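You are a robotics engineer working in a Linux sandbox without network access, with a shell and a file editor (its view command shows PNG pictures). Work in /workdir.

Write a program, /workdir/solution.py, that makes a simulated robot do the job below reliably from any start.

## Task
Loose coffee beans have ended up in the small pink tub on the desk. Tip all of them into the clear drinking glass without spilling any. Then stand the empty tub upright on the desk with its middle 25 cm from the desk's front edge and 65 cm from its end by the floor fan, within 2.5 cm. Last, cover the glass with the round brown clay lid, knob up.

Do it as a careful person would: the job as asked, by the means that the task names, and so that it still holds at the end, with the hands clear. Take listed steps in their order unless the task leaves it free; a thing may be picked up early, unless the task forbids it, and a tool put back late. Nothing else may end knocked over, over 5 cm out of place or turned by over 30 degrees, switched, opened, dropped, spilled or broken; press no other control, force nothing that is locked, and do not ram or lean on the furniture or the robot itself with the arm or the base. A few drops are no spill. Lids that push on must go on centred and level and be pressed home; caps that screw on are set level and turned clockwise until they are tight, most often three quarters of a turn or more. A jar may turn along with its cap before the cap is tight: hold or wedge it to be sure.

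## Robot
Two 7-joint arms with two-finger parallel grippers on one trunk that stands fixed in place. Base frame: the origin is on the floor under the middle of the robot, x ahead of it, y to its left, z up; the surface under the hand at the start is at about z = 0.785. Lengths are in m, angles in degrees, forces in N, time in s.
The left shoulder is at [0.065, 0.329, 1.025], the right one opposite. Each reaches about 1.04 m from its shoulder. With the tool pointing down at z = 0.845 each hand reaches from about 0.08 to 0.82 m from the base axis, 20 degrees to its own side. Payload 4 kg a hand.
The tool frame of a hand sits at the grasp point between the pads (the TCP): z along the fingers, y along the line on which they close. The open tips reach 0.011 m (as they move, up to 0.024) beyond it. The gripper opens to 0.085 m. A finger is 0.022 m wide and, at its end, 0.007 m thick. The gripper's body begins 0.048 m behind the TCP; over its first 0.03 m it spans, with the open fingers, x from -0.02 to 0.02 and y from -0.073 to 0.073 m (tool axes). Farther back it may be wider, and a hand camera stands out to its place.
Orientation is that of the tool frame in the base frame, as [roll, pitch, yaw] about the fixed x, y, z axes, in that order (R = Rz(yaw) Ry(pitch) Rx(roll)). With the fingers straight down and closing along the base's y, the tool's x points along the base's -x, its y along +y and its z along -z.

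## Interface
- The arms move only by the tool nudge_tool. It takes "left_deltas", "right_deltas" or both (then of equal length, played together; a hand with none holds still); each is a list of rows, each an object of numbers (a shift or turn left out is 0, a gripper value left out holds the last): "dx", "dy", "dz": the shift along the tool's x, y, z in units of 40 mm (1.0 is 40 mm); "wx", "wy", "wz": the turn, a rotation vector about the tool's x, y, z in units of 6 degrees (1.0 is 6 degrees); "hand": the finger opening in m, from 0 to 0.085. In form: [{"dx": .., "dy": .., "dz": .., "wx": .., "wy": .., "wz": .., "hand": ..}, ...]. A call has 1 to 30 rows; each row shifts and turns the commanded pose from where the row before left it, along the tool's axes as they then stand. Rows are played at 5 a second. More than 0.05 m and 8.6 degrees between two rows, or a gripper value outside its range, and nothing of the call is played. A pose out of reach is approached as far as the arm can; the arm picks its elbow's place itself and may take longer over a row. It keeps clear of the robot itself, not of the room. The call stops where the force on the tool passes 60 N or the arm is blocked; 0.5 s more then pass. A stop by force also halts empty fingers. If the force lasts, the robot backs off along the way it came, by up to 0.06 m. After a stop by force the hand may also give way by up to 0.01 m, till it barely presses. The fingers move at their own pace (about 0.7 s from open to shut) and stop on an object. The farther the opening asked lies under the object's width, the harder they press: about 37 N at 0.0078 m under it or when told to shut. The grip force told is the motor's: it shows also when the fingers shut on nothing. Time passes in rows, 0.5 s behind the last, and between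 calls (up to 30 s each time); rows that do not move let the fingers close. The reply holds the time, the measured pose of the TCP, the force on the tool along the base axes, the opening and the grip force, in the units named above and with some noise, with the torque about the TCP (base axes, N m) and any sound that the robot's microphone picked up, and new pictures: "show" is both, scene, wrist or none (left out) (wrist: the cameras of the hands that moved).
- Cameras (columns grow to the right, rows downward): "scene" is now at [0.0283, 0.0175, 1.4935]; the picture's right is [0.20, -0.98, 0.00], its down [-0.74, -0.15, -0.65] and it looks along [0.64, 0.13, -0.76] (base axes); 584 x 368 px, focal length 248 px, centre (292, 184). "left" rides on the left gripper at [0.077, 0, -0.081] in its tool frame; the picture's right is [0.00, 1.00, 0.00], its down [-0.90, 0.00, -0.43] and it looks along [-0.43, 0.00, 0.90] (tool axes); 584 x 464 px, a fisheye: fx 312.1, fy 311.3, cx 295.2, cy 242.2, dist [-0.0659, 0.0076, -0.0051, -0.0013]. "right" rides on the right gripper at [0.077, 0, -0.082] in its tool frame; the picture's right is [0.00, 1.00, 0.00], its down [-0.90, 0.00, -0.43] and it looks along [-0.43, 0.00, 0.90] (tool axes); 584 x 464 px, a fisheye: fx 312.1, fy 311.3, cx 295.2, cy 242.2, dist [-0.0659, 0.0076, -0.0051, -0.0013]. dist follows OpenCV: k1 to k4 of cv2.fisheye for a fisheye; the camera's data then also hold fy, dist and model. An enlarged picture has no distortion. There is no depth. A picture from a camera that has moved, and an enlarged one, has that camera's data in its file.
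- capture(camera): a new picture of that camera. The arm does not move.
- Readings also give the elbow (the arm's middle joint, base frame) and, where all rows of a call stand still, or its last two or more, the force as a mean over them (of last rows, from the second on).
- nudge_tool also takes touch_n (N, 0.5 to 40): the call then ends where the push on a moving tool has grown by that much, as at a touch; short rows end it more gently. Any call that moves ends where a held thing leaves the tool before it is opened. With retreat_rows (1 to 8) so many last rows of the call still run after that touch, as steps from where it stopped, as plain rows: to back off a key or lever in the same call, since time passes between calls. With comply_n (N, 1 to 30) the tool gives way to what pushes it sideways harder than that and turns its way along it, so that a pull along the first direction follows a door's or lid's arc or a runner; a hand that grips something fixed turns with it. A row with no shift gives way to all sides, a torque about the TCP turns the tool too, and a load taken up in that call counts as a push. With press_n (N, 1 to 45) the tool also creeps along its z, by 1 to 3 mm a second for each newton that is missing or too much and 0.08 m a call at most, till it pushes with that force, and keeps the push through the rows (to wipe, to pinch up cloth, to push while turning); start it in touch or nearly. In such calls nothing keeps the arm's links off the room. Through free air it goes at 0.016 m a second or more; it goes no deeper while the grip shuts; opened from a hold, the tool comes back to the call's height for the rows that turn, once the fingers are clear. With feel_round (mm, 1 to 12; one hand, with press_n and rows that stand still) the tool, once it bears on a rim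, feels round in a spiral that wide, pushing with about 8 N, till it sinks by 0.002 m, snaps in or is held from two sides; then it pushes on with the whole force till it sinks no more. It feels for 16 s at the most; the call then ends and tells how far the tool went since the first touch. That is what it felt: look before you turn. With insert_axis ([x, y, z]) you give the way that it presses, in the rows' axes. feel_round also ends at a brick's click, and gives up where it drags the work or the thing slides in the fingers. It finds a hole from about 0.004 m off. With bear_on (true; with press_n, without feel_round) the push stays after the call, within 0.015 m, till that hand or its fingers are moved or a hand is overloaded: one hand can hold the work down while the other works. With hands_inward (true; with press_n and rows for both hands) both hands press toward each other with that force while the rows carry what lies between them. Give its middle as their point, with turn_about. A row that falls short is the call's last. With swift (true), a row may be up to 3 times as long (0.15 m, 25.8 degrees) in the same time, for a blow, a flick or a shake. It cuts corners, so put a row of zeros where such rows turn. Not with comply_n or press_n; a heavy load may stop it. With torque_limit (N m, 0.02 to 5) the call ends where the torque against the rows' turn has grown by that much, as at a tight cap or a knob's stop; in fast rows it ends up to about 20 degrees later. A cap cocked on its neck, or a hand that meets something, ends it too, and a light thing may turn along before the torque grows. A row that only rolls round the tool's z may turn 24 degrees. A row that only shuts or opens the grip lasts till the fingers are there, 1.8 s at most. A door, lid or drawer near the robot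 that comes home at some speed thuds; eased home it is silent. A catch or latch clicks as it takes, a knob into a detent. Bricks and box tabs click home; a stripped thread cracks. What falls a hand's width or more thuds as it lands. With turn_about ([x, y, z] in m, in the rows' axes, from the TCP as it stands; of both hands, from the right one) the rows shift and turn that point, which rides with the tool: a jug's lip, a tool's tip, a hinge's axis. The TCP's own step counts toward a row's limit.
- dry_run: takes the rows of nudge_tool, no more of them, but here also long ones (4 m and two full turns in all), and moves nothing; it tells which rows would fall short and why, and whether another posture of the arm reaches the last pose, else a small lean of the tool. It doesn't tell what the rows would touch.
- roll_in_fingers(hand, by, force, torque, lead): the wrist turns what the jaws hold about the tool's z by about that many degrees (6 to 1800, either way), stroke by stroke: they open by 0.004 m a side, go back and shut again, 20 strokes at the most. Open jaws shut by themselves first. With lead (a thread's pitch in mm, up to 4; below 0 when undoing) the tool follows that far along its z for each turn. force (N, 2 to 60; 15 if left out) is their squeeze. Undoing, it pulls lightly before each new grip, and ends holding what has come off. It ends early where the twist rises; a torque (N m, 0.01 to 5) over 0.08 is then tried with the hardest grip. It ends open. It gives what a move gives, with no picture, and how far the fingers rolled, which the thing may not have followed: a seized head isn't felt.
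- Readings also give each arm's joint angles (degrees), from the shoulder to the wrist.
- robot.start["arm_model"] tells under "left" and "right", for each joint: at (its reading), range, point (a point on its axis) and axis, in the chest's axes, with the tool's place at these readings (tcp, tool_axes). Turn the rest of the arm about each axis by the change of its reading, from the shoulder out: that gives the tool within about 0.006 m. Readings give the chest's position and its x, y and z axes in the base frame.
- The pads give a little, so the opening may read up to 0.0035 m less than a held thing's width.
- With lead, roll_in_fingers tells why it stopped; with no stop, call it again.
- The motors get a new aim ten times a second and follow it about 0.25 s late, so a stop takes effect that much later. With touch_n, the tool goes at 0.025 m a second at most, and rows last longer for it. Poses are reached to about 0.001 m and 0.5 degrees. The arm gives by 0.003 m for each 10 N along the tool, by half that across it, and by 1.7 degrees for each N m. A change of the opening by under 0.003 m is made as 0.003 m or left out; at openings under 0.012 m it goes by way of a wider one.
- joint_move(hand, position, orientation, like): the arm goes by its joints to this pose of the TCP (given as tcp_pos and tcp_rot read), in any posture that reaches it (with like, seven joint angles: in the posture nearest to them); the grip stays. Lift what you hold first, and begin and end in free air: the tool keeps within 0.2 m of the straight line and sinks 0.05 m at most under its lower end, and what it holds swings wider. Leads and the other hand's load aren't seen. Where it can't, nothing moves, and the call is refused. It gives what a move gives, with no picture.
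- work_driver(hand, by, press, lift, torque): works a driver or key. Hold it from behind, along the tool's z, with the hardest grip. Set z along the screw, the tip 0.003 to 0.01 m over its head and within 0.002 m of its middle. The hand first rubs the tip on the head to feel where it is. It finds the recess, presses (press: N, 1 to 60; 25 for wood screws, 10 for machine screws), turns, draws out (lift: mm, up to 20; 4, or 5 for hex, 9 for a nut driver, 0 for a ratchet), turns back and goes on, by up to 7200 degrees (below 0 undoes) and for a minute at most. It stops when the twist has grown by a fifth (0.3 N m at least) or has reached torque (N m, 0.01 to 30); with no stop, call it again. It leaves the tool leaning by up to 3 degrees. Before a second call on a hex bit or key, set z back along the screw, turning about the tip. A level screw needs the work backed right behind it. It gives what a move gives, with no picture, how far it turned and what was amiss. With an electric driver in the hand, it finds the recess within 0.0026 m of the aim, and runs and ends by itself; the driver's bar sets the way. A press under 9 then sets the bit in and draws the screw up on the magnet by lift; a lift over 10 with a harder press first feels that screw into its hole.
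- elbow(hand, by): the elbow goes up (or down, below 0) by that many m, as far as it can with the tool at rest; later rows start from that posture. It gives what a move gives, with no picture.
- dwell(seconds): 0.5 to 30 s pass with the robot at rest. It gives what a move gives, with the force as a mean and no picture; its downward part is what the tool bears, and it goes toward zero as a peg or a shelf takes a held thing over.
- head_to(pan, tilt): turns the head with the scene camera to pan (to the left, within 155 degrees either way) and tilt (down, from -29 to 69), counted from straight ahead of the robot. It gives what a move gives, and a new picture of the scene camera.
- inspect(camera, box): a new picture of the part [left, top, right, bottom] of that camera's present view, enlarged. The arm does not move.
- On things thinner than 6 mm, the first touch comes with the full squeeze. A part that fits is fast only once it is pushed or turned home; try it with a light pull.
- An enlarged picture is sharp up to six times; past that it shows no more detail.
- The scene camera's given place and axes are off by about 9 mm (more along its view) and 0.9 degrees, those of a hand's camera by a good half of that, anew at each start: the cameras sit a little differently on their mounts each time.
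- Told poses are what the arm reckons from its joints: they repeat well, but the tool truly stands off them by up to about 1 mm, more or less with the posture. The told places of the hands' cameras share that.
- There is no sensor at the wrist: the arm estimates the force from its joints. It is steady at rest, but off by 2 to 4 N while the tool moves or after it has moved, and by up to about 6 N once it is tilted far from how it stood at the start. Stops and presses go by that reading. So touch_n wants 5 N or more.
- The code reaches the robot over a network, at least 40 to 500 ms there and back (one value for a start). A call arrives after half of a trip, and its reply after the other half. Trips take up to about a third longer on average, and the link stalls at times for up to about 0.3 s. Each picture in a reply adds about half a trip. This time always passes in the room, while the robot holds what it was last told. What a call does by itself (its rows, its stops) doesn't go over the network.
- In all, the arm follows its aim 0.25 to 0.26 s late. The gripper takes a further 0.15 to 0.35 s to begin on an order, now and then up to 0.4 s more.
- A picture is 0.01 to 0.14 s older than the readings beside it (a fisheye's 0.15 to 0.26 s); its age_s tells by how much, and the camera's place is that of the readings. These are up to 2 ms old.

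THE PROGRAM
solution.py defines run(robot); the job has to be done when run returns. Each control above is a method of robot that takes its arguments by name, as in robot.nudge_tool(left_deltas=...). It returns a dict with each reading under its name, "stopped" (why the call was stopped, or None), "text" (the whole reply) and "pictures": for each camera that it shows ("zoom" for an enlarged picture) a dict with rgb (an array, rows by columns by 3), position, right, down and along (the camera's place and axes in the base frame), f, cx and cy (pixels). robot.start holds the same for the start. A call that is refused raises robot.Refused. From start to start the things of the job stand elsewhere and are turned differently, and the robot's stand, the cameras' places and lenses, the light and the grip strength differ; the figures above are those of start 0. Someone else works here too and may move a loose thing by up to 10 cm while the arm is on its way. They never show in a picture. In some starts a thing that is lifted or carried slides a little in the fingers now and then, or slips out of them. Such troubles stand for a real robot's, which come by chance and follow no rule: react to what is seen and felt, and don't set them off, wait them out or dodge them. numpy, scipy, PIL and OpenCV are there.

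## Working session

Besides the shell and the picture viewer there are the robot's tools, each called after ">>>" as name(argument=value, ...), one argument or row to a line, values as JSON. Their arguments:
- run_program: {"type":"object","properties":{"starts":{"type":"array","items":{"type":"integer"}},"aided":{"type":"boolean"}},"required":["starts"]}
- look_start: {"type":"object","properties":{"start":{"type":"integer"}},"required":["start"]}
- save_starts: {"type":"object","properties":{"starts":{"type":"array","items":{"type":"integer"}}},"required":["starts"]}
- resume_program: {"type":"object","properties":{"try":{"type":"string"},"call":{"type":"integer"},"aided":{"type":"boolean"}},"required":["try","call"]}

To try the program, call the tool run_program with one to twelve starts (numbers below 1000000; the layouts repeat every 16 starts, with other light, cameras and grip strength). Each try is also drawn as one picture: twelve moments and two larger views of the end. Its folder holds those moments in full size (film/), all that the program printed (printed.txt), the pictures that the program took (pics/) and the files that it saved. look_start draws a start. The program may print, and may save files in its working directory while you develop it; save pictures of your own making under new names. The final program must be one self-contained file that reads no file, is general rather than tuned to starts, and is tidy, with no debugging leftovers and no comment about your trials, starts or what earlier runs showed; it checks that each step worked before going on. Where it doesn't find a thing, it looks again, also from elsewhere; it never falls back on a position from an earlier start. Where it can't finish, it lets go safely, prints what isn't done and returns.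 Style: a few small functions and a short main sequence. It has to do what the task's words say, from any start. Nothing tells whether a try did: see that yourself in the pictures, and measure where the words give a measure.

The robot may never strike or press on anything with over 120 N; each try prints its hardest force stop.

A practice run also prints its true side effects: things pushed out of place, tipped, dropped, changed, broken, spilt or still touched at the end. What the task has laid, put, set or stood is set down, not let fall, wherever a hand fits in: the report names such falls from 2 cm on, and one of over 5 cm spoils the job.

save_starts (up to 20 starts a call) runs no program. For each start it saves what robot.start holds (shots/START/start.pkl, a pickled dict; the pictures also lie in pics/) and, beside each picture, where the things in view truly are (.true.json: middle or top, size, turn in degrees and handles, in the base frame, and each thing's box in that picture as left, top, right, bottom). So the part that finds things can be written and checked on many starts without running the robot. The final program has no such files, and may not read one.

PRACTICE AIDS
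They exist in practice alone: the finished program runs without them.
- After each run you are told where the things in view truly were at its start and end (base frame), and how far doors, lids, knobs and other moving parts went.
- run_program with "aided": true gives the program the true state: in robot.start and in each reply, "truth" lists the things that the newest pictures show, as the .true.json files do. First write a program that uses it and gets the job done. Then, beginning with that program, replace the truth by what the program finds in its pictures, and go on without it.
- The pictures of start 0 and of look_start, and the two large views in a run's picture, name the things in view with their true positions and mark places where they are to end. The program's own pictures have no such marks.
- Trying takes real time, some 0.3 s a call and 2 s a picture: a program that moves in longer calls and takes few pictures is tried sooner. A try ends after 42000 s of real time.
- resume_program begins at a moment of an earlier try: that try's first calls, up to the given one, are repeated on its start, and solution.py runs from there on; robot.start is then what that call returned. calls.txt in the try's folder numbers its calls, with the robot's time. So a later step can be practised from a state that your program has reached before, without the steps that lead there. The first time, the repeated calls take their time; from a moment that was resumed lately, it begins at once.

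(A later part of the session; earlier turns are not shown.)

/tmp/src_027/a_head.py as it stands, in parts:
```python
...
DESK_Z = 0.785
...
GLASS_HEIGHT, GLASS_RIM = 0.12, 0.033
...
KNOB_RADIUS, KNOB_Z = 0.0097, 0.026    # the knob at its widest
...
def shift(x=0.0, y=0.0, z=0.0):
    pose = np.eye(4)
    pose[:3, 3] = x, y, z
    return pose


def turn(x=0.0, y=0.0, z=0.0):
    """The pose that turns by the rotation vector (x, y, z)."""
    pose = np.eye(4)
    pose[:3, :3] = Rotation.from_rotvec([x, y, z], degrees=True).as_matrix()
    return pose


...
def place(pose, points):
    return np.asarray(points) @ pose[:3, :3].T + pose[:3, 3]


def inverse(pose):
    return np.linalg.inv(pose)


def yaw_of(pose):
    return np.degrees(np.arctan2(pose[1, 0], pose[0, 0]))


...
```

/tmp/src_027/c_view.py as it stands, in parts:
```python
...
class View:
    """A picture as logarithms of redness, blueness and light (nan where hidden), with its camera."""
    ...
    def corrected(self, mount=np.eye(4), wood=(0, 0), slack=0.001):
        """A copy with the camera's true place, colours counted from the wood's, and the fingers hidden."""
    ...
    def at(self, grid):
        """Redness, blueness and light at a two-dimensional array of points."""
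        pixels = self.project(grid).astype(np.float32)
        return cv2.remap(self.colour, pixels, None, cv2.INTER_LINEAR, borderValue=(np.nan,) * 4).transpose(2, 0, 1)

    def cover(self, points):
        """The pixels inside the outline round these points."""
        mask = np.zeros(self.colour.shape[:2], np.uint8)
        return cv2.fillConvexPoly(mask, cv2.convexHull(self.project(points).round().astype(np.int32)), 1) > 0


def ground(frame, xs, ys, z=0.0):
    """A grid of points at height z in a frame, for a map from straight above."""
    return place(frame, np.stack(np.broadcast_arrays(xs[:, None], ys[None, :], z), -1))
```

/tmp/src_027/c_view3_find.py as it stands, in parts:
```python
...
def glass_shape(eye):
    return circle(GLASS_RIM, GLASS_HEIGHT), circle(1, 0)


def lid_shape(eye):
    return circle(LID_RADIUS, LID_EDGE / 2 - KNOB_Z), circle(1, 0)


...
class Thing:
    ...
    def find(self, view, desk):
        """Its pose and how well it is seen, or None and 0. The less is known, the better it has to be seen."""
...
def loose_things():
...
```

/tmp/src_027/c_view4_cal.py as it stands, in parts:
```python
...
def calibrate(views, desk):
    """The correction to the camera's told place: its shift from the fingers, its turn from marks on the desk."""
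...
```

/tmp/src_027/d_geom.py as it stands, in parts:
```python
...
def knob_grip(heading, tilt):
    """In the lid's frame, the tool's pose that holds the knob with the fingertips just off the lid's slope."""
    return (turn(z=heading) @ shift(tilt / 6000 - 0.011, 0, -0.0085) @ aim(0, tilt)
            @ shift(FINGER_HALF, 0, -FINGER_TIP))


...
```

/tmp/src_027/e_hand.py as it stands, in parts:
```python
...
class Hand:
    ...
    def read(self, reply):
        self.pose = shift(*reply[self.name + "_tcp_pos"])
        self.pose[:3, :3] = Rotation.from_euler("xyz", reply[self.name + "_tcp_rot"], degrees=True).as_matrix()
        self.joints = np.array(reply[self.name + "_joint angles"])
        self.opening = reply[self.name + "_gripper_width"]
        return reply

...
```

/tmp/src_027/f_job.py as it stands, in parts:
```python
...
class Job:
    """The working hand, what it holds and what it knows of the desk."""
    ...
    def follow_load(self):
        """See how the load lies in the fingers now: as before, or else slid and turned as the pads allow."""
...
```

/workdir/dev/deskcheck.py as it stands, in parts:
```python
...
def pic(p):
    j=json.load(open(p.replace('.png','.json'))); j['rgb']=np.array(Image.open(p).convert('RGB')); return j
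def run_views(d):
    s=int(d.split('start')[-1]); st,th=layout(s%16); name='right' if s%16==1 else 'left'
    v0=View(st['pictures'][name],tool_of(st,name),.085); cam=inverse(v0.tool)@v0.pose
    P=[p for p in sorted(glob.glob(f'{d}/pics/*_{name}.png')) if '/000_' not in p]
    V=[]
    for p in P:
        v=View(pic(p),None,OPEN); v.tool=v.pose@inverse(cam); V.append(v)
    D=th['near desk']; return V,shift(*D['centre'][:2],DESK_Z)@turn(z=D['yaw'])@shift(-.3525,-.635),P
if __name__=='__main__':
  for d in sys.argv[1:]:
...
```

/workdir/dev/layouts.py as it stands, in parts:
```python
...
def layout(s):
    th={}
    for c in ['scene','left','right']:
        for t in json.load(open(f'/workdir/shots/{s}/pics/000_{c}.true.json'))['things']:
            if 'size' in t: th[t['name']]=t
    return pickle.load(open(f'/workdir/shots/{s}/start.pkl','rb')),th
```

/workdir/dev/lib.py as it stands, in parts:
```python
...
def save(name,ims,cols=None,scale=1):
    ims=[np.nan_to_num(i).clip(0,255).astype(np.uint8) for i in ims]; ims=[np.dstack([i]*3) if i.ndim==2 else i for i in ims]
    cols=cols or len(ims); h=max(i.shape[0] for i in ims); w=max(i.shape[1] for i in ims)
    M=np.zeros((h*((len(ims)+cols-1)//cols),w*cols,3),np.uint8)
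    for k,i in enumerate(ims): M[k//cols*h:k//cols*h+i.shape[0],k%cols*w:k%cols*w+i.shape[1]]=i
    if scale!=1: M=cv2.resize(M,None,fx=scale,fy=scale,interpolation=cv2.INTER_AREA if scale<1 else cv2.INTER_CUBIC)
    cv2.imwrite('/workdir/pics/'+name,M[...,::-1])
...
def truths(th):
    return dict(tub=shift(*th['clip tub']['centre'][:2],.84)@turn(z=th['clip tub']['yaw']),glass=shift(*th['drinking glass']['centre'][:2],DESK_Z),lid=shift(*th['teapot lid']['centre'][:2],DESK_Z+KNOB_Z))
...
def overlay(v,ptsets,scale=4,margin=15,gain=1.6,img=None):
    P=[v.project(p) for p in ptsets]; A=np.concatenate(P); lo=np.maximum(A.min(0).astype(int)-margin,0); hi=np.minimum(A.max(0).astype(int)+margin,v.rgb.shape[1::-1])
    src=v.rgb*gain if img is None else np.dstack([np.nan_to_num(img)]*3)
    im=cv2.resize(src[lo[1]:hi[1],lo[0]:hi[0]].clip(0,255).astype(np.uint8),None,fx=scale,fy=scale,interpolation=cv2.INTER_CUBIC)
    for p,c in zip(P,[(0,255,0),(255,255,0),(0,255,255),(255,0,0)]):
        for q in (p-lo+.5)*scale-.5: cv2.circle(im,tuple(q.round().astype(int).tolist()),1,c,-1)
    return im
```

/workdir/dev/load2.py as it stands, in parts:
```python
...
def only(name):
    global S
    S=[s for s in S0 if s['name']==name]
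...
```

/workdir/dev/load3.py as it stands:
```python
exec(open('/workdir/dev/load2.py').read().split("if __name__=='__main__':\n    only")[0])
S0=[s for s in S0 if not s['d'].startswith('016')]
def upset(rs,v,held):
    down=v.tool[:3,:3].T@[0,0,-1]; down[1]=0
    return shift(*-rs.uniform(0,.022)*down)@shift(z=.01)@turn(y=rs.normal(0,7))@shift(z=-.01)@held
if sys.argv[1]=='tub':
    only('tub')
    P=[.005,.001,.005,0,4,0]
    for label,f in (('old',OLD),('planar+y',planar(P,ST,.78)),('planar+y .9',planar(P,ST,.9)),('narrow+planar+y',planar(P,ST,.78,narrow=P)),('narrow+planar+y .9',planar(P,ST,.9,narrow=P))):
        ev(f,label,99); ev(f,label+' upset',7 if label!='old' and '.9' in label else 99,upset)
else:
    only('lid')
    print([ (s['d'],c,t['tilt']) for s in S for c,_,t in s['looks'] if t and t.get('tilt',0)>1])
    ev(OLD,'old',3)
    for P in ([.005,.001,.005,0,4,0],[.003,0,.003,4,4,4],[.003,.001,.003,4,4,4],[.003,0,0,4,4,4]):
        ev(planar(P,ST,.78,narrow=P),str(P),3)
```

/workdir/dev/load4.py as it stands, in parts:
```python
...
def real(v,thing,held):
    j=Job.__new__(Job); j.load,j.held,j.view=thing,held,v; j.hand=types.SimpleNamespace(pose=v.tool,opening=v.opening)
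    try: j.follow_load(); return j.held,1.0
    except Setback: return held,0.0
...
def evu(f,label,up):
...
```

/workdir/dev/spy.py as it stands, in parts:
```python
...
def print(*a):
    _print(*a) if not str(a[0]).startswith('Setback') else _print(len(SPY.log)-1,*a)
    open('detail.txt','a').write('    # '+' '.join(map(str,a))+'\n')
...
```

View /workdir/pics/verify_027.png

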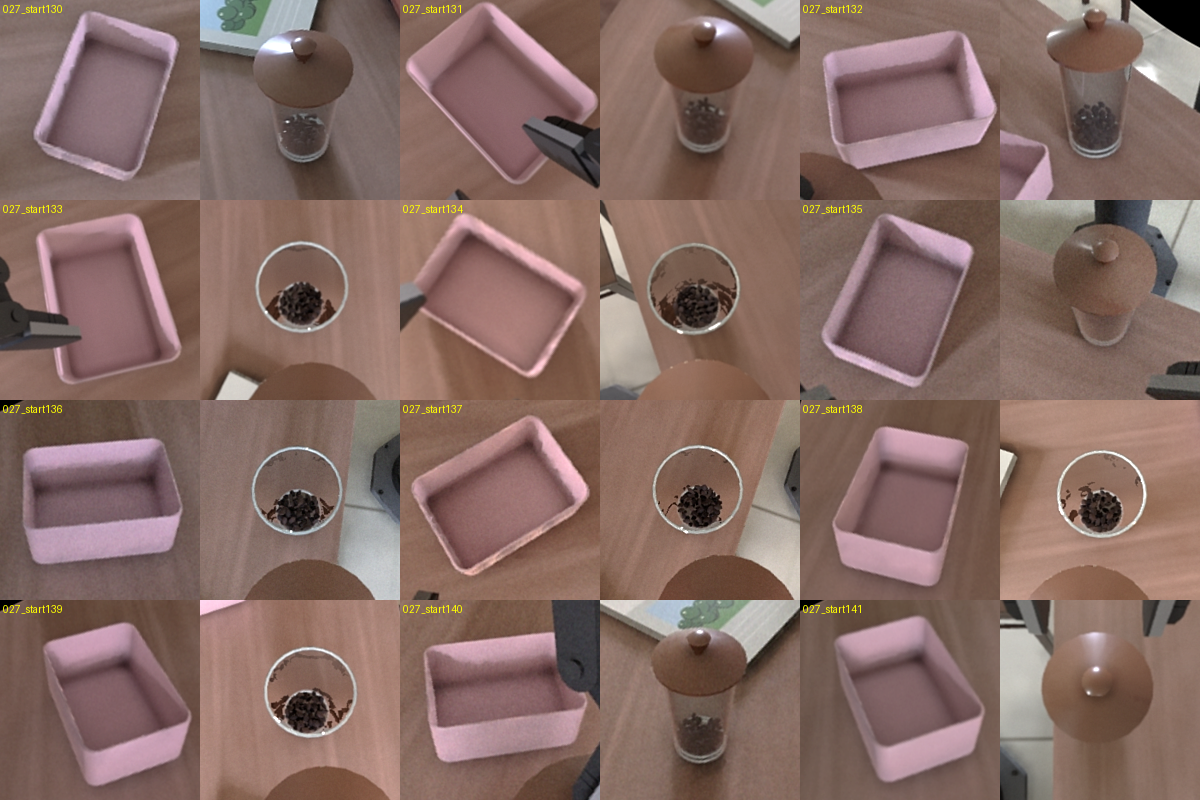

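View /workdir/pics/m135.png

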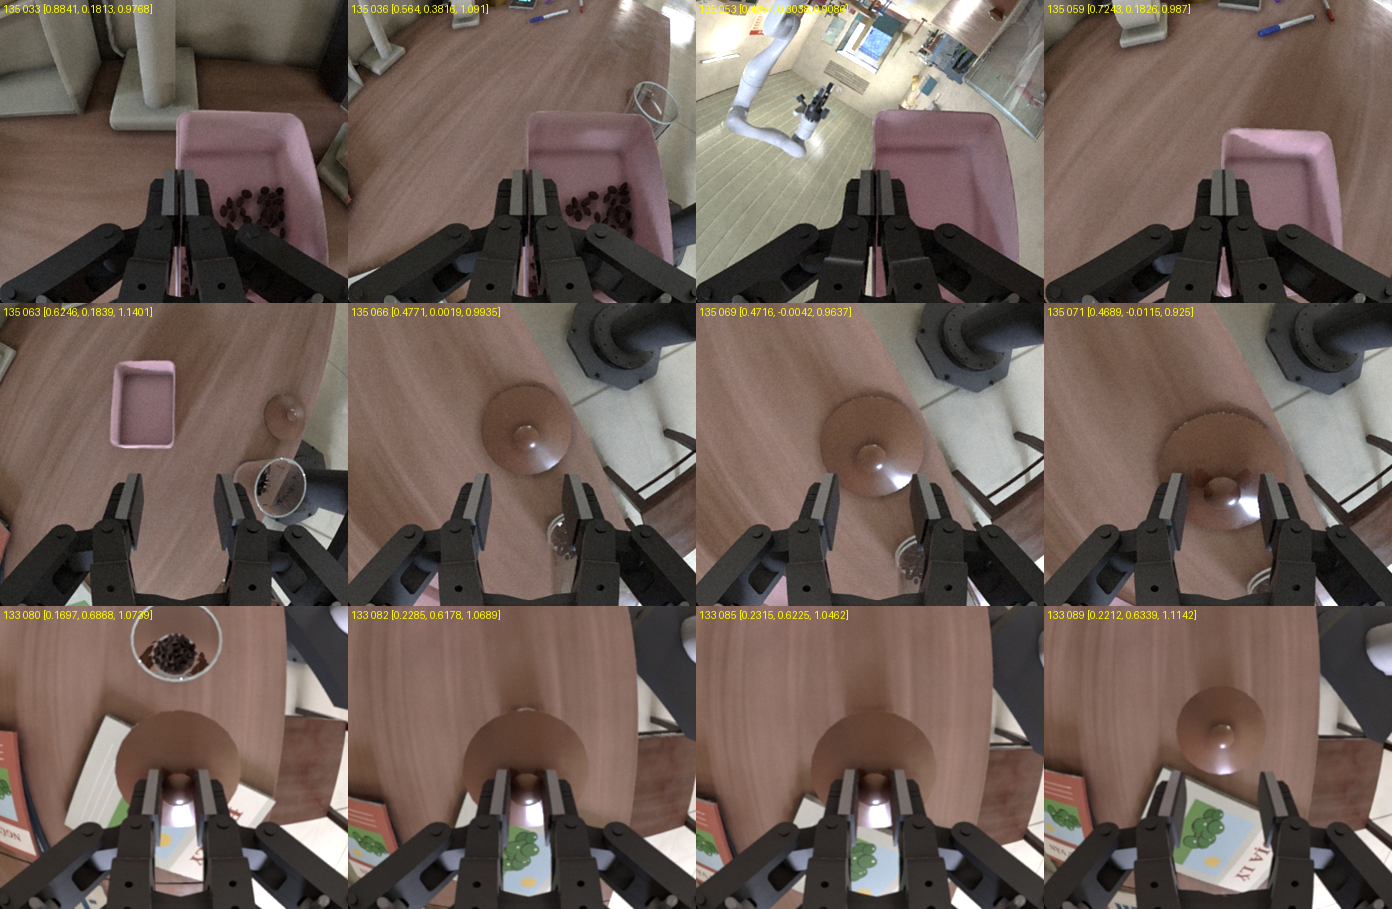

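>>> run_program(
  starts=[142,143,144,145,161,146,147,148,149,150,151,152],
  aided=false,
)

```text
start 142: the program ran to its end; ended at 184 s after 68 calls; force stops 0; side effects: none; picture: runs/028_start142/film.png
truly, at the start (base frame, m): clip tub middle [0.871, 0.125, 0.812], turned 0.0 degrees; drinking glass middle [0.73, 0.326, 0.845], turned 95.0 degrees; near desk middle [0.852, 0.125, 0.392], turned 0.0 degrees; teapot lid middle [0.611, -0.134, 0.8], turned 10.0 degrees
truly, at the end (base frame, m): clip tub middle [0.751, 0.142, 0.812], turned -30.0 degrees; drinking glass middle [0.73, 0.326, 0.845], turned 95.0 degrees; near desk middle [0.852, 0.125, 0.392], turned 0.0 degrees; teapot lid middle [0.729, 0.324, 0.92], turned 69.0 degrees; study lamp shade middle [0.89, 0.198, 1.136], turned to -70.0 degrees (shut -70.0, open 10.0); ballpoint pen middle [0.835, -0.14, 0.79], turned 65.0 degrees; alarm clock middle [1.03, -0.02, 0.869], turned -50.0 degrees
truly, parts that move: study lamp shade turns from -70 (shut) to 10 (open) degrees: -70 at the start, -70 to -70 on the way, -70 at the end; clock winding key turns from 0 (shut) to 360 (open) degrees: -0 at the start, -0 to -0 on the way, -0 at the end; study lamp switch slides from 0 (shut) to 14 (open) mm: 0 at the start, 0 to 0 on the way, 0 at the end
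Done.

start 143: the program ran to its end; ended at 189 s after 68 calls; force stops 0; side effects: none; picture: runs/028_start143/film.png
truly, at the start (base frame, m): clip tub middle [0.863, 0.43, 0.812], turned 0.0 degrees; drinking glass middle [0.5, 0.319, 0.845], turned 174.0 degrees; near desk middle [0.802, 0.175, 0.392], turned 0.0 degrees; teapot lid middle [0.569, 0.183, 0.8], turned -11.0 degrees; study lamp shade middle [0.84, 0.248, 1.136], turned to -70.0 degrees (shut -70.0, open 10.0)
truly, at the end (base frame, m): clip tub middle [0.701, 0.191, 0.812], turned -60.0 degrees; drinking glass middle [0.5, 0.319, 0.845], turned 174.0 degrees; near desk middle [0.802, 0.175, 0.392], turned 0.0 degrees; teapot lid middle [0.499, 0.319, 0.92], turned 65.0 degrees; study lamp shade middle [0.84, 0.248, 1.136], turned to -70.0 degrees (shut -70.0, open 10.0); ballpoint pen middle [0.785, -0.09, 0.79], turned 65.0 degrees; alarm clock middle [0.98, 0.03, 0.869], turned -50.0 degrees; clock winding key middle [1.014, 0.058, 0.853], turned to -0.0 degrees (shut 0.0, open 360.0); tape roll middle [0.965, -0.09, 0.8], turned -47.0 degrees
truly, parts that move: study lamp shade turns from -70 (shut) to 10 (open) degrees: -70 at the start, -70 to -70 on the way, -70 at the end; study lamp switch slides from 0 (shut) to 14 (open) mm: 0 at the start, 0 to 0 on the way, 0 at the end; clock winding key turns from 0 (shut) to 360 (open) degrees: -0 at the start, -0 to -0 on the way, -0 at the end
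Done.

start 144: the program ran to its end; ended at 173 s after 68 calls; force stops 0; side effects: none; picture: runs/028_start144/film.png
truly, at the start (base frame, m): clip tub middle [0.857, 0.339, 0.812], turned 0.0 degrees; drinking glass middle [0.681, 0.377, 0.845], turned -8.0 degrees; near desk middle [0.802, 0.175, 0.392], turned 0.0 degrees; teapot lid middle [0.548, 0.182, 0.8], turned -110.0 degrees; study lamp shade middle [0.84, 0.248, 1.136], turned to -70.0 degrees (shut -70.0, open 10.0)
truly, at the end (base frame, m): clip tub middle [0.7, 0.192, 0.812], turned 15.0 degrees; drinking glass middle [0.681, 0.377, 0.845], turned -8.0 degrees; near desk middle [0.802, 0.175, 0.392], turned 0.0 degrees; teapot lid middle [0.681, 0.377, 0.92], turned -112.0 degrees; study lamp shade middle [0.84, 0.248, 1.136], turned to -70.0 degrees (shut -70.0, open 10.0); ballpoint pen middle [0.785, -0.09, 0.79], turned 65.0 degrees; alarm clock middle [0.98, 0.03, 0.869], turned -50.0 degrees
truly, parts that move: study lamp shade turns from -70 (shut) to 10 (open) degrees: -70 at the start, -70 to -70 on the way, -70 at the end; clock winding key turns from 0 (shut) to 360 (open) degrees: -0 at the start, -0 to -0 on the way, -0 at the end; study lamp switch slides from 0 (shut) to 14 (open) mm: 0 at the start, 0 to 0 on the way, 0 at the end
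Done.

start 145: the program ran to its end; ended at 226 s after 84 calls; force stops 0; side effects: none; picture: runs/028_start145/film.png
truly, at the start (base frame, m): clip tub middle [0.605, -0.501, 0.812], turned -45.0 degrees; drinking glass middle [0.519, -0.291, 0.845], turned -177.0 degrees; near desk middle [0.62, -0.514, 0.392], turned -45.0 degrees; teapot lid middle [0.281, -0.549, 0.8], turned -2.0 degrees; study lamp shade middle [0.698, -0.489, 1.136], turned to -70.0 degrees (shut -70.0, open 10.0)
truly, at the end (base frame, m): clip tub middle [0.56, -0.431, 0.812], turned -61.0 degrees; drinking glass middle [0.519, -0.291, 0.845], turned -177.0 degrees; near desk middle [0.62, -0.514, 0.392], turned -45.0 degrees; teapot lid middle [0.517, -0.292, 0.92], turned 126.0 degrees; study lamp shade middle [0.698, -0.489, 1.136], turned to -70.0 degrees (shut -70.0, open 10.0); ballpoint pen middle [0.421, -0.689, 0.79], turned 20.0 degrees
truly, parts that move: study lamp shade turns from -70 (shut) to 10 (open) degrees: -70 at the start, -70 to -70 on the way, -70 at the end; clock winding key turns from 0 (shut) to 360 (open) degrees: -0 at the start, -0 to -0 on the way, -0 at the end; study lamp switch slides from 0 (shut) to 14 (open) mm: 0 at the start, 0 to 0 on the way, 0 at the end
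Setback: the lid did not come down on its place.
Setback: the lid did not come down on its place.
Done.

start 161: the program ran to its end; ended at 172 s after 68 calls; force stops 0; side effects: none; picture: runs/028_start161/film.png
truly, at the start (base frame, m): clip tub middle [0.605, -0.501, 0.812], turned -45.0 degrees; drinking glass middle [0.519, -0.291, 0.845], turned -177.0 degrees; near desk middle [0.621, -0.514, 0.392], turned -45.0 degrees; teapot lid middle [0.281, -0.549, 0.8], turned -2.0 degrees; study lamp shade middle [0.698, -0.489, 1.136], turned to -70.0 degrees (shut -70.0, open 10.0); ballpoint pen middle [0.421, -0.689, 0.79], turned 20.0 degrees
truly, at the end (base frame, m): clip tub middle [0.56, -0.431, 0.812], turned -90.0 degrees; drinking glass middle [0.519, -0.291, 0.845], turned -177.0 degrees; near desk middle [0.621, -0.514, 0.392], turned -45.0 degrees; teapot lid middle [0.518, -0.291, 0.92], turned 117.0 degrees; study lamp shade middle [0.698, -0.489, 1.136], turned to -70.0 degrees (shut -70.0, open 10.0); ballpoint pen middle [0.421, -0.689, 0.79], turned 20.0 degrees; alarm clock middle [0.644, -0.742, 0.869], turned -95.0 degrees; clock winding key middle [0.687, -0.746, 0.853], turned to -0.0 degrees (shut 0.0, open 360.0)
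truly, parts that move: study lamp shade turns from -70 (shut) to 10 (open) degrees: -70 at the start, -70 to -70 on the way, -70 at the end; clock winding key turns from 0 (shut) to 360 (open) degrees: -0 at the start, -0 to -0 on the way, -0 at the end
Done.

start 146: the program ran to its end; ended at 253 s after 83 calls; force stops 0; side effects: none; picture: runs/028_start146/film.png
truly, at the start (base frame, m): clip tub middle [0.957, 0.196, 0.812], turned 0.0 degrees; drinking glass middle [0.659, 0.35, 0.845], turned -116.0 degrees; near desk middle [0.802, 0.125, 0.392], turned 0.0 degrees; teapot lid middle [0.524, -0.15, 0.8], turned -29.0 degrees
truly, at the end (base frame, m): clip tub middle [0.7, 0.144, 0.812], turned -30.0 degrees; drinking glass middle [0.659, 0.35, 0.845], turned -116.0 degrees; near desk middle [0.802, 0.125, 0.392], turned 0.0 degrees; teapot lid middle [0.659, 0.351, 0.92], turned 46.0 degrees; study lamp shade middle [0.84, 0.198, 1.136], turned to -70.0 degrees (shut -70.0, open 10.0); school atlas middle [0.615, 0.6, 0.792], turned 62.0 degrees; school book middle [0.925, 0.58, 0.812], turned -6.0 degrees; wooden toy house middle [1.098, 0.36, 0.976], turned 0.0 degrees; school book middle [0.933, 0.59, 0.801], turned -1.0 degrees; school book middle [0.925, 0.6, 0.79], turned 4.0 degrees
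truly, parts that move: study lamp shade turns from -70 (shut) to 10 (open) degrees: -70 at the start, -70 to -70 on the way, -70 at the end; clock winding key turns from 0 (shut) to 360 (open) degrees: -0 at the start, -0 to -0 on the way, -0 at the end
Setback: the desk's edges are not where they seemed to be.
Done.

start 147: the program ran to its end; ended at 247 s after 92 calls; force stops 0; side effects: none; picture: runs/028_start147/film.png
truly, at the start (base frame, m): clip tub middle [0.869, 0.342, 0.812], turned 0.0 degrees; drinking glass middle [0.672, 0.311, 0.845], turned 172.0 degrees; near desk middle [0.852, 0.125, 0.392], turned 0.0 degrees; teapot lid middle [0.589, -0.225, 0.8], turned -8.0 degrees
truly, at the end (base frame, m): clip tub middle [0.751, 0.139, 0.812], turned -15.0 degrees; drinking glass middle [0.672, 0.311, 0.845], turned 172.0 degrees; near desk middle [0.852, 0.125, 0.392], turned 0.0 degrees; teapot lid middle [0.671, 0.31, 0.92], turned 42.0 degrees; ballpoint pen middle [0.835, -0.14, 0.79], turned 65.0 degrees; study lamp shade middle [0.89, 0.198, 1.136], turned to -70.0 degrees (shut -70.0, open 10.0); ballpoint pen middle [0.8, -0.28, 0.79], turned 110.0 degrees; ballpoint pen middle [0.882, -0.27, 0.79], turned 90.0 degrees; mobile phone middle [0.95, -0.2, 0.789], turned 20.0 degrees; alarm clock middle [1.03, -0.02, 0.869], turned -50.0 degrees
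truly, parts that move: study lamp shade turns from -70 (shut) to 10 (open) degrees: -70 at the start, -70 to -70 on the way, -70 at the end; study lamp switch slides from 0 (shut) to 14 (open) mm: 0 at the start, 0 to 0 on the way, 0 at the end; clock winding key turns from 0 (shut) to 360 (open) degrees: -0 at the start, -0 to -0 on the way, -0 at the end
Setback: the lid did not come down on its place.
Setback: the lid did not come down on its place.
Setback: the lid did not come down on its place.
Done.

start 148: the program ran to its end; ended at 207 s after 74 calls; force stops 0; side effects: none; picture: runs/028_start148/film.png
truly, at the start (base frame, m): clip tub middle [0.934, 0.329, 0.812], turned 0.0 degrees; drinking glass middle [0.57, 0.148, 0.845], turned 55.0 degrees; near desk middle [0.802, 0.125, 0.392], turned 0.0 degrees; teapot lid middle [0.657, 0.003, 0.8], turned -16.0 degrees
truly, at the end (base frame, m): clip tub middle [0.701, 0.14, 0.812], turned -60.0 degrees; drinking glass middle [0.57, 0.148, 0.845], turned 55.0 degrees; near desk middle [0.802, 0.125, 0.392], turned 0.0 degrees; teapot lid middle [0.57, 0.148, 0.92], turned 14.0 degrees; study lamp shade middle [0.84, 0.198, 1.136], turned to -70.0 degrees (shut -70.0, open 10.0); ballpoint pen middle [0.785, -0.14, 0.79], turned 65.0 degrees
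truly, parts that move: study lamp shade turns from -70 (shut) to 10 (open) degrees: -70 at the start, -70 to -70 on the way, -70 at the end; study lamp switch slides from 0 (shut) to 14 (open) mm: 0 at the start, 0 to 0 on the way, 0 at the end; clock winding key turns from 0 (shut) to 360 (open) degrees: -0 at the start, -0 to -0 on the way, -0 at the end
Setback: the lid is not where it was expected.
Done.

start 149: the program ran to its end; ended at 210 s after 68 calls; force stops 0; side effects: none; picture: runs/028_start149/film.png
truly, at the start (base frame, m): clip tub middle [0.388, 0.824, 0.812], turned 45.0 degrees; drinking glass middle [0.193, 0.661, 0.845], turned -163.0 degrees; near desk middle [0.515, 0.62, 0.392], turned 45.0 degrees; teapot lid middle [0.446, 0.293, 0.8], turned 118.0 degrees; study lamp shade middle [0.489, 0.698, 1.136], turned to -70.0 degrees (shut -70.0, open 10.0)
truly, at the end (base frame, m): clip tub middle [0.429, 0.561, 0.812], turned 30.0 degrees; drinking glass middle [0.193, 0.661, 0.845], turned -163.0 degrees; near desk middle [0.515, 0.62, 0.392], turned 45.0 degrees; teapot lid middle [0.192, 0.661, 0.92], turned 174.0 degrees; study lamp shade middle [0.489, 0.698, 1.136], turned to -70.0 degrees (shut -70.0, open 10.0); ballpoint pen middle [0.69, 0.421, 0.79], turned 110.0 degrees
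truly, parts that move: study lamp shade turns from -70 (shut) to 10 (open) degrees: -70 at the start, -70 to -70 on the way, -70 at the end; study lamp switch slides from 0 (shut) to 14 (open) mm: 0 at the start, 0 to 0 on the way, 0 at the end; clock winding key turns from 0 (shut) to 360 (open) degrees: -0 at the start, -0 to -0 on the way, -0 at the end
Done.

start 150: the program ran to its end; ended at 186 s after 68 calls; force stops 0; side effects: none; picture: runs/028_start150/film.png
truly, at the start (base frame, m): clip tub middle [0.817, 0.099, 0.812], turned 0.0 degrees; drinking glass middle [0.517, 0.31, 0.845], turned -33.0 degrees; near desk middle [0.802, 0.125, 0.392], turned 0.0 degrees; teapot lid middle [0.534, -0.011, 0.8], turned -107.0 degrees
truly, at the end (base frame, m): clip tub middle [0.699, 0.145, 0.812], turned -75.0 degrees; drinking glass middle [0.517, 0.31, 0.845], turned -33.0 degrees; near desk middle [0.802, 0.125, 0.392], turned 0.0 degrees; teapot lid middle [0.518, 0.311, 0.92], turned -108.0 degrees; study lamp shade middle [0.84, 0.198, 1.136], turned to -70.0 degrees (shut -70.0, open 10.0); school atlas middle [0.615, 0.6, 0.792], turned 62.0 degrees; school book middle [0.925, 0.58, 0.812], turned -6.0 degrees; school book middle [0.933, 0.59, 0.801], turned -1.0 degrees; school book middle [0.925, 0.6, 0.79], turned 4.0 degrees; wooden toy house middle [1.098, 0.36, 0.976], turned 0.0 degrees; desk organiser middle [1.1, 0.54, 0.86], turned -90.0 degrees
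truly, parts that move: study lamp shade turns from -70 (shut) to 10 (open) degrees: -70 at the start, -70 to -70 on the way, -70 at the end; clock winding key turns from 0 (shut) to 360 (open) degrees: -0 at the start, -0 to -0 on the way, -0 at the end
Done.

start 151: the program ran to its end; ended at 183 s after 68 calls; force stops 0; side effects: none; picture: runs/028_start151/film.png
truly, at the start (base frame, m): clip tub middle [0.922, 0.14, 0.812], turned 0.0 degrees; drinking glass middle [0.508, 0.157, 0.845], turned 60.0 degrees; near desk middle [0.802, 0.125, 0.392], turned 0.0 degrees; teapot lid middle [0.498, 0.036, 0.8], turned -178.0 degrees
truly, at the end (base frame, m): clip tub middle [0.702, 0.146, 0.812], turned -60.0 degrees; drinking glass middle [0.508, 0.157, 0.845], turned 61.0 degrees; near desk middle [0.802, 0.125, 0.392], turned 0.0 degrees; teapot lid middle [0.508, 0.156, 0.92], turned -163.0 degrees; study lamp shade middle [0.84, 0.198, 1.136], turned to -70.0 degrees (shut -70.0, open 10.0); ballpoint pen middle [0.785, -0.14, 0.79], turned 65.0 degrees
truly, parts that move: study lamp shade turns from -70 (shut) to 10 (open) degrees: -70 at the start, -70 to -70 on the way, -70 at the end; clock winding key turns from 0 (shut) to 360 (open) degrees: -0 at the start, -0 to -0 on the way, -0 at the end
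Done.

start 152: the program ran to its end; ended at 194 s after 68 calls; force stops 0; side effects: none; picture: runs/028_start152/film.png
truly, at the start (base frame, m): clip tub middle [0.798, 0.257, 0.812], turned 0.0 degrees; drinking glass middle [0.505, 0.352, 0.845], turned -57.0 degrees; near desk middle [0.802, 0.125, 0.392], turned 0.0 degrees; teapot lid middle [0.673, -0.008, 0.8], turned 180.0 degrees; study lamp shade middle [0.84, 0.198, 1.136], turned to -70.0 degrees (shut -70.0, open 10.0)
truly, at the end (base frame, m): clip tub middle [0.7, 0.144, 0.812], turned 0.0 degrees; drinking glass middle [0.505, 0.352, 0.845], turned -57.0 degrees; near desk middle [0.802, 0.125, 0.392], turned 0.0 degrees; teapot lid middle [0.504, 0.352, 0.92], turned 150.0 degrees; study lamp shade middle [0.84, 0.198, 1.136], turned to -70.0 degrees (shut -70.0, open 10.0); school atlas middle [0.615, 0.6, 0.792], turned 62.0 degrees; school book middle [0.925, 0.58, 0.812], turned -6.0 degrees; school book middle [0.933, 0.59, 0.801], turned -1.0 degrees; school book middle [0.925, 0.6, 0.79], turned 4.0 degrees; wooden toy house middle [1.098, 0.36, 0.976], turned 0.0 degrees; desk organiser middle [1.1, 0.54, 0.86], turned -90.0 degrees
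truly, parts that move: study lamp shade turns from -70 (shut) to 10 (open) degrees: -70 at the start, -70 to -70 on the way, -70 at the end; study lamp switch slides from 0 (shut) to 14 (open) mm: 0 at the start, 0 to 0 on the way, 0 at the end; clock winding key turns from 0 (shut) to 360 (open) degrees: -0 at the start, -0 to -0 on the way, -0 at the end
Done.
```

```bash
cd /workdir; for s in 145 147; do python3 - $s <<'EOF'
import sys,re
L=[l.split() for l in open(f'/workdir/runs/028_start{sys.argv[1]}/calls.txt')]
t=[float(l[1]) for l in L]
print(sys.argv[1],' '.join(f'{i+1}:{t[i]-t[i-1]:.1f}' for i in range(54,len(t))))
EOF
done
cat > dev/lidre.py <<'EOF'
exec(open('/workdir/dev/deskcheck.py').read().split("if __name__")[0])
import types
def replay(d,first):
    V,true,P=run_views(d); raw=V[:6]; mount=calibrate(raw,true)
    bare = ground(true, np.arange(0.02, 0.3, 0.01), np.arange(0.1, 0.9, 0.01))
    wood = np.nanmedian([view.corrected(mount).at(bare)[:2] for view in raw], (0, 2, 3))
    st,th=layout(int(d.split('start')[-1])%16); TT=truths(th); tub,glass,lid=loose_things(); glass.pose=TT['glass']
    held=inverse(V[first-1].tool)@shift(*TT['lid'][:3,3])@turn(z=yaw_of(true)); held0=held; ims=[]
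    for v,p in zip(V[first:],P[first:]):
        v.opening=.0196; w=v.corrected(mount,wood); w.rgb=pic(p)['rgb']
        j=Job.__new__(Job); j.load,j.held,j.view=lid,held,w; j.hand=types.SimpleNamespace(pose=w.tool,opening=.0196)
        try: j.follow_load()
        except Setback: print(p[-13:],'lost'); break
        held=j.held; Q=w.tool@held
        u=copy.deepcopy(w); u.colour[u.cover(place(Q,lid.body*1.05))]=np.nan
        g,score=glass.find(u,true)
        print(p[-13:],'knob-goal mm',((Q[:3,3]-place(TT['glass'],[0,0,GLASS_HEIGHT+KNOB_Z]))*1000).round(),'tilt',round(np.degrees(np.arccos(min(Q[2,2],1))),1),'own yaw',round(yaw_of(inverse(held0)@held),1),'in pads',(held[:3,3]*1000).round(1),'glass',None if g is None else ((g[:2,3]-TT['glass'][:2,3])*1000).round(),round(score,2))
        ims.append(cv2.resize(overlay(w,[place(Q,lid_shape(0)[0])]+([] if g is None else [place(g,glass_shape(0)[0])]),scale=2),(260,240)))
    return ims
if __name__=='__main__':
    I=[]
    for d in sys.argv[1:]:
        print(d); I+=replay(d,25)[1:7]
    save('lidre.png',I,6)
EOF
python3 dev/lidre.py runs/028_start145 runs/028_start147
```

```text
145 55:1.6 56:1.0 57:6.4 58:1.0 59:1.9 60:0.9 61:2.1 62:3.7 63:1.0 64:2.9 65:2.3 66:1.0 67:1.7 68:1.0 69:2.0 70:4.1 71:1.0 72:2.9 73:1.9 74:1.0 75:1.8 76:1.2 77:1.9 78:4.0 79:1.1 80:1.7 81:1.8 82:1.0 83:3.5 84:1.0
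147 55:1.7 56:1.0 57:6.1 58:1.0 59:1.9 60:1.0 61:2.0 62:2.8 63:1.1 64:3.2 65:2.0 66:1.0 67:2.0 68:1.0 69:2.1 70:3.0 71:1.2 72:3.1 73:1.6 74:1.0 75:1.9 76:1.1 77:2.1 78:3.7 79:1.1 80:2.8 81:1.7 82:1.1 83:1.9 84:1.1 85:2.1 86:3.2 87:1.1 88:2.1 89:1.8 90:1.0 91:4.0 92:1.1
runs/028_start145
080_right.png lost
runs/028_start147
/081_left.png lostTraceback (most recent call last):
  File "/workdir/dev/lidre.py", line 24, in <module>
    save('lidre.png',I,6)
    ~~~~^^^^^^^^^^^^^^^^^
  File "<string>", line 15, in save
ValueError: max() iterable argument is empty
```

```bash
cd /workdir; sed -i 's/replay(d,25)\[1:7\]/replay(d,23)[1:7]/' dev/lidre.py; python3 dev/lidre.py runs/028_start145 runs/028_start147
```

```text
runs/028_start145
075_right.png knob-goal mm [-238. -259.  -90.] tilt 5.1 own yaw 0.3 in pads [-1.   2.5 16.9] glass None 0.0
078_right.png knob-goal mm [-45.  79.  29.] tilt 9.5 own yaw 1.2 in pads [-1.   1.7 17.1] glass [-0. -0.] 1.0
080_right.png knob-goal mm [-3. -2. 26.] tilt 5.2 own yaw 1.0 in pads [-0.7  1.8 17.1] glass None 0.0
084_right.png knob-goal mm [-2. -2.  2.] tilt 5.2 own yaw 1.4 in pads [-0.7  1.7 15. ] glass None 0.0
087_right.png knob-goal mm [-62.  64.  26.] tilt 21.2 own yaw 3.4 in pads [ 0.1  1.7 15. ] glass [-0. -1.] 0.92
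089_right.png knob-goal mm [ 8. -9. 33.] tilt 22.3 own yaw 9.0 in pads [ 1.5  1.6 15.1] glass None 0.0
093_right.png knob-goal mm [ 11. -11.   8.] tilt 25.7 own yaw 10.4 in pads [ 4.8  1.6 15.2] glass None 0.0
097_right.png knob-goal mm [-68.  55.  32.] tilt 8.7 own yaw 5.3 in pads [ 1.9  2.  14.5] glass [-1. -0.] 1.0
099_right.png knob-goal mm [-2. -3. 28.] tilt 6.6 own yaw 13.3 in pads [ 0.9  1.7 14.3] glass None 0.0
102_right.png knob-goal mm [-2. -3.  4.] tilt 5.5 own yaw 18.4 in pads [ 0.6  1.5 14.3] glass None 0.0
106_right.png knob-goal mm [ 6.  5. 65.] tilt 26.1 own yaw 23.9 in pads [ 6.9  0.6 22. ] glass None 0.0
108_right.png knob-goal mm [-107.   -3.   46.] tilt 70.8 own yaw 18.7 in pads [13.8 -0.2 11.2] glass None 0.0
runs/028_start147
/076_left.png knob-goal mm [ -83. -537.  -90.] tilt 2.8 own yaw 0.4 in pads [-1.1 -1.4 16.9] glass None 0.0
/078_left.png knob-goal mm [-45. -85.  35.] tilt 10.8 own yaw -0.1 in pads [-0.9 -0.5 11.7] glass [-0. -1.] 1.0
/081_left.png knob-goal mm [-0.  2. 26.] tilt 3.1 own yaw -13.9 in pads [ 1.7 -0.7 11.7] glass None 0.0
/084_left.png knob-goal mm [-2. -0.  8.] tilt 4.9 own yaw -1.2 in pads [ 1.1 -1.1 11.7] glass None 0.0
/088_left.png knob-goal mm [-56. -72.  30.] tilt 4.8 own yaw 12.0 in pads [ 2.  -1.4 11.7] glass [ 0. -1.] 1.0
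/090_left.png knob-goal mm [-3.  1. 26.] tilt 5.4 own yaw 22.6 in pads [ 1.4 -1.8 11.7] glass None 0.0
/094_left.png knob-goal mm [-3. -0.  7.] tilt 5.1 own yaw 32.5 in pads [ 0.2 -2.  11.7] glass None 0.0
/097_left.png knob-goal mm [-59. -69.  30.] tilt 4.1 own yaw 22.8 in pads [ 1.7 -1.9 11.8] glass [-0. -1.] 1.0
/099_left.png knob-goal mm [-1. -0. 25.] tilt 4.6 own yaw 33.8 in pads [ 1.  -2.2 11.7] glass None 0.0
/103_left.png knob-goal mm [-1.  0.  6.] tilt 3.1 own yaw 23.3 in pads [ 1.4 -2.  11.8] glass None 0.0
/106_left.png knob-goal mm [-63. -67.  30.] tilt 2.7 own yaw 33.1 in pads [ 1.3 -2.2 11.7] glass [-0. -1.] 1.0
/109_left.png knob-goal mm [-2. -0. 26.] tilt 3.5 own yaw 44.2 in pads [ 0.8 -2.5 11.7] glass None 0.0
/112_left.png knob-goal mm [-0. -1.  6.] tilt 2.5 own yaw 33.1 in pads [ 1.3 -2.2 11.8] glass None 0.0
/115_left.png knob-goal mm [ -3. -13.  65.] tilt 28.0 own yaw 22.2 in pads [ 7.2 -1.7 21.4] glass None 0.0
/118_left.png lost
```

View /workdir/pics/lidre.png

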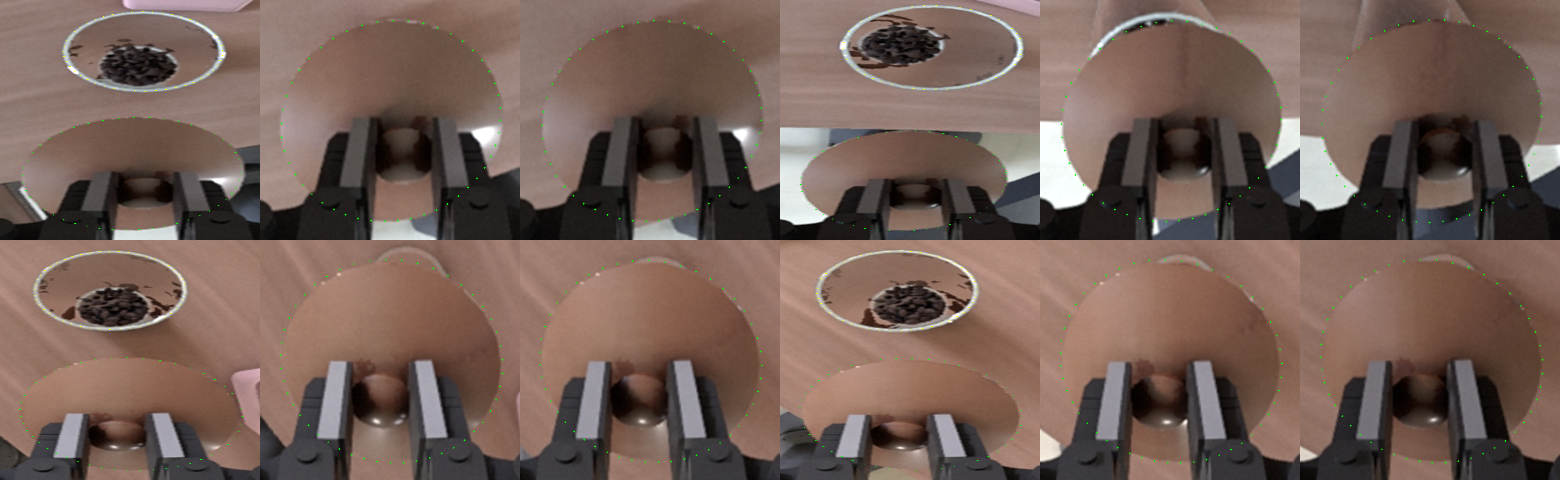

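```bash
cd /workdir; cat > /tmp/t028.txt <<'EOF'
028_start142 .751 .142 .73 .326 .729 .324 .852 .125 0
028_start143 .701 .191 .5 .319 .499 .319 .802 .175 0
028_start144 .7 .192 .681 .377 .681 .377 .802 .175 0
028_start145 .56 -.431 .519 -.291 .517 -.292 .62 -.514 -45
028_start161 .56 -.431 .519 -.291 .518 -.291 .621 -.514 -45
028_start146 .7 .144 .659 .35 .659 .351 .802 .125 0
028_start147 .751 .139 .672 .311 .671 .31 .852 .125 0
028_start148 .701 .14 .57 .148 .57 .148 .802 .125 0
028_start149 .429 .561 .193 .661 .192 .661 .515 .62 45
028_start150 .699 .145 .517 .31 .518 .311 .802 .125 0
028_start151 .702 .146 .508 .157 .508 .156 .802 .125 0
028_start152 .7 .144 .505 .352 .504 .352 .802 .125 0
EOF
cat > dev/lidset.py <<'EOF'
exec(open('/workdir/dev/deskcheck.py').read().split("if __name__")[0])
out=[]
for l in open(sys.argv[1]):
    d,*v=l.split(); end=np.array([float(v[4]),float(v[5])]); V,true,P=run_views('runs/'+d); o=6*('146' in d); raw=V[o:o+6]; mount=calibrate(raw,true)
    bare = ground(true, np.arange(0.02, 0.3, 0.01), np.arange(0.1, 0.9, 0.01))
    wood = np.nanmedian([view.corrected(mount).at(bare)[:2] for view in raw], (0, 2, 3))
    z=np.array([v.tool[2,3] for v in V]); grip=max(i for i in range(len(V)) if z[i]<.835)
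    last=max(i for i in range(grip,len(V)-2) if abs(z[i]-z[grip]-.12)<.009)
    tilt=min((12,22,32),key=lambda t:abs(t-np.degrees(np.arccos(-V[grip].tool[2,2])))); L=[]
    for v in V[grip+1:last+1]:
        v.opening=.0196; w=v.corrected(mount,wood); w.colour=w.colour.astype(np.float16); L.append(w.__dict__)
    out.append((d,inverse(knob_grip(0,tilt)),L,end))
pickle.dump(out,open(sys.argv[2],'wb')); print([(d[-3:],len(L)) for d,_,L,_ in out])
EOF
cat /tmp/t021.txt /tmp/t027.txt | head -18 > /tmp/a.txt; (tail -6 /tmp/t027.txt; cat /tmp/t028.txt) > /tmp/b.txt
python3 dev/lidset.py /tmp/a.txt /tmp/lida.pkl & python3 dev/lidset.py /tmp/b.txt /tmp/lidb.pkl; wait
cat > dev/lid5.py <<'EOF'
exec(open('/workdir/dev/load4.py').read().split("only(sys.argv[1])")[0])
only('lid'); U=pickle.load(open('/tmp/lida.pkl','rb'))+pickle.load(open('/tmp/lidb.pkl','rb'))
def unaided(f,label):
    tl,er,spin=[],[],[]
    for d,held,L,end in U:
        o=[]
        for dct in L:
            v=View.__new__(View); v.__dict__.update(dct); v.colour=v.colour.astype(np.float32)
            h,best=f(v,T['lid'],held); spin.append(abs(yaw_of(inverse(held)@h))); held=h; P=v.tool@held; o.append(np.degrees(np.arccos(min(P[2,2],1))))
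            if best<.6: print('lost',d)
        e=(place(P,[0,0,-KNOB_Z])-[*end,DESK_Z+GLASS_HEIGHT])*1000; er.append([np.hypot(*e[:2]),abs(e[2])]); tl+=o
        if d[-3:] in('145','147'): print('    ',d,np.round(o),e.round())
    print('  unaided tilt',np.percentile(tl,[50,90,100]).round(1),'side mm',np.nanpercentile(np.array(er)[:,0],[50,90,100]).round(1),'z mm',np.percentile(np.array(er)[:,1],[50,90,100]).round(1),'spin',round(max(spin),1))
def with_play(play):
    def f(v,thing,held):
        thing.play=play; return real(v,thing,held)
    return f
C={'old':OLD,
 'a':with_play([(.001,.001,.0005,.4,.6,0),(.005,.003,.003,2,4,0)]),
 'b':with_play([(.001,.0003,.0005,1,1,0),(.003,.001,.003,2,4,0)]),
 'c':with_play([(.0005,.0003,.0003,1,1,0),(.002,.0005,.002,2,3,0)]),
 'd':with_play([(.001,.0005,.0005,.6,.6,0),(.002,.001,.002,1.5,2,0)]),
 'e':with_play([(.0003,.0002,.0003,.5,.5,0),(.001,.0005,.001,1,1,0)])}
for k in sys.argv[1:]:
    ev(C[k],k,99); unaided(C[k],k); evu(C[k],'  upset',lidupset)
EOF
python3 dev/lid5.py old a b > /tmp/o1.txt & python3 dev/lid5.py c d e > /tmp/o2.txt; wait; cat /tmp/o1.txt /tmp/o2.txt
```

```text
[('100', 4), ('101', 4), ('102', 4), ('103', 4), ('104', 4), ('105', 4), ('106', 4), ('107', 4), ('108', 4), ('109', 4), ('110', 4), ('111', 4), ('130', 4), ('131', 4), ('132', 4), ('133', 4), ('134', 4), ('135', 4)]
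[('136', 4), ('137', 4), ('138', 4), ('139', 4), ('140', 4), ('141', 4), ('142', 4), ('143', 4), ('144', 4), ('145', 10), ('161', 4), ('146', 4), ('147', 13), ('148', 4), ('149', 4), ('150', 4), ('151', 4), ('152', 4)]
old 116 mm [1.5 2.6 3.9 4. ] deg [0.4 1.4 9.6 9.7] fit [0.83 0.89 1.  ] 1s
     028_start145 [ 0.  2.  6.  6. 22. 23. 17.  2.  1.  1.] [1. 1. 1.]
     028_start147 [0. 8. 3. 4. 4. 4. 3. 2. 2. 1. 0. 1. 1.] [-0. -2.  2.]
  unaided tilt [ 0.9  3.6 22.9] side mm [1.5 2.7 4.3] z mm [1.6 2.9 5.4] spin 0.1
  upset 116 mm [ 2.2  4.4 10.3 12.1] deg [ 2.7 10.3 18.2 26.6] lost 0
a 116 mm [1.5 2.6 6.6 7.4] deg [0.4 1.6 5.8 6.9] fit [1. 1. 1.] 1s
     028_start145 [ 0.  3.  2.  1. 20. 21. 15.  0.  1.  2.] [1. 1. 1.]
     028_start147 [0. 7. 3. 4. 3. 3. 3. 2. 2. 1. 0. 1. 1.] [-0. -2.  2.]
  unaided tilt [ 1.   3.3 20.6] side mm [1.4 2.7 4.3] z mm [1.5 2.9 5.4] spin 1.6
  upset 116 mm [ 2.1  3.8  8.9 13.1] deg [ 2.3  8.9 12.7 17.1] lost 0
b 116 mm [1.4 2.2 2.8 2.8] deg [0.7 1.6 2.8 3.1] fit [1. 1. 1.] 1s
     028_start145 [ 1.  4.  2.  3. 23. 23. 15.  2.  1.  1.] [1. 1. 1.]
     028_start147 [0. 7. 2. 3. 2. 3. 2. 2. 1. 1. 1. 1. 1.] [-0. -2.  2.]
  unaided tilt [ 1.   3.4 22.9] side mm [1.4 2.7 4.2] z mm [1.5 2.7 5.5] spin 1.4
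  upset 116 mm [ 1.7  3.1  9.6 14.1] deg [ 1.3  4.9 11.5 15.9] lost 0
c 116 mm [1.3 2.  2.6 2.7] deg [0.8 1.6 2.4 3.5] fit [1. 1. 1.] 2s
     028_start145 [ 1.  4.  1.  1. 21. 21. 15.  2.  1.  1.] [1. 1. 2.]
     028_start147 [0. 6. 3. 3. 3. 3. 2. 2. 1. 1. 1. 1. 1.] [-0. -2.  2.]
  unaided tilt [ 1.1  3.4 20.9] side mm [1.4 2.7 4.1] z mm [1.4 2.7 5.4] spin 1.4
  upset 116 mm [ 1.6  3.   6.6 10.1] deg [ 1.2  3.2 10.9 16.2] lost 0
d 116 mm [ 1.5  2.3 10.  10.8] deg [0.5 1.1 6.2 8.7] fit [1. 1. 1.] 2s
     028_start145 [ 0.  3.  1.  1. 21. 21. 15.  1.  0.  1.] [1. 1. 1.]
     028_start147 [0. 7. 3. 3. 3. 3. 2. 2. 2. 1. 0. 1. 1.] [-0. -2.  2.]
  unaided tilt [ 1.1  3.4 21.1] side mm [1.4 2.7 4.2] z mm [1.6 2.9 5.4] spin 1.4
  upset 116 mm [ 1.9  3.7 13.3 14.8] deg [ 1.7  8.1 16.6 26.5] lost 0
e 116 mm [1.3 2.  2.6 2.7] deg [0.7 1.5 2.7 3.9] fit [1. 1. 1.] 2s
     028_start145 [ 1.  4.  0.  0. 21. 21. 15.  2.  1.  1.] [1. 1. 1.]
     028_start147 [0. 6. 2. 3. 2. 2. 1. 2. 0. 1. 1. 2. 2.] [-0. -2.  2.]
  unaided tilt [ 1.1  3.4 20.8] side mm [1.4 2.7 4.1] z mm [1.4 2.9 5.4] spin 1.4
  upset 116 mm [1.6 3.4 9.5 9.8] deg [ 1.2  4.  11.7 16. ] lost 0
```

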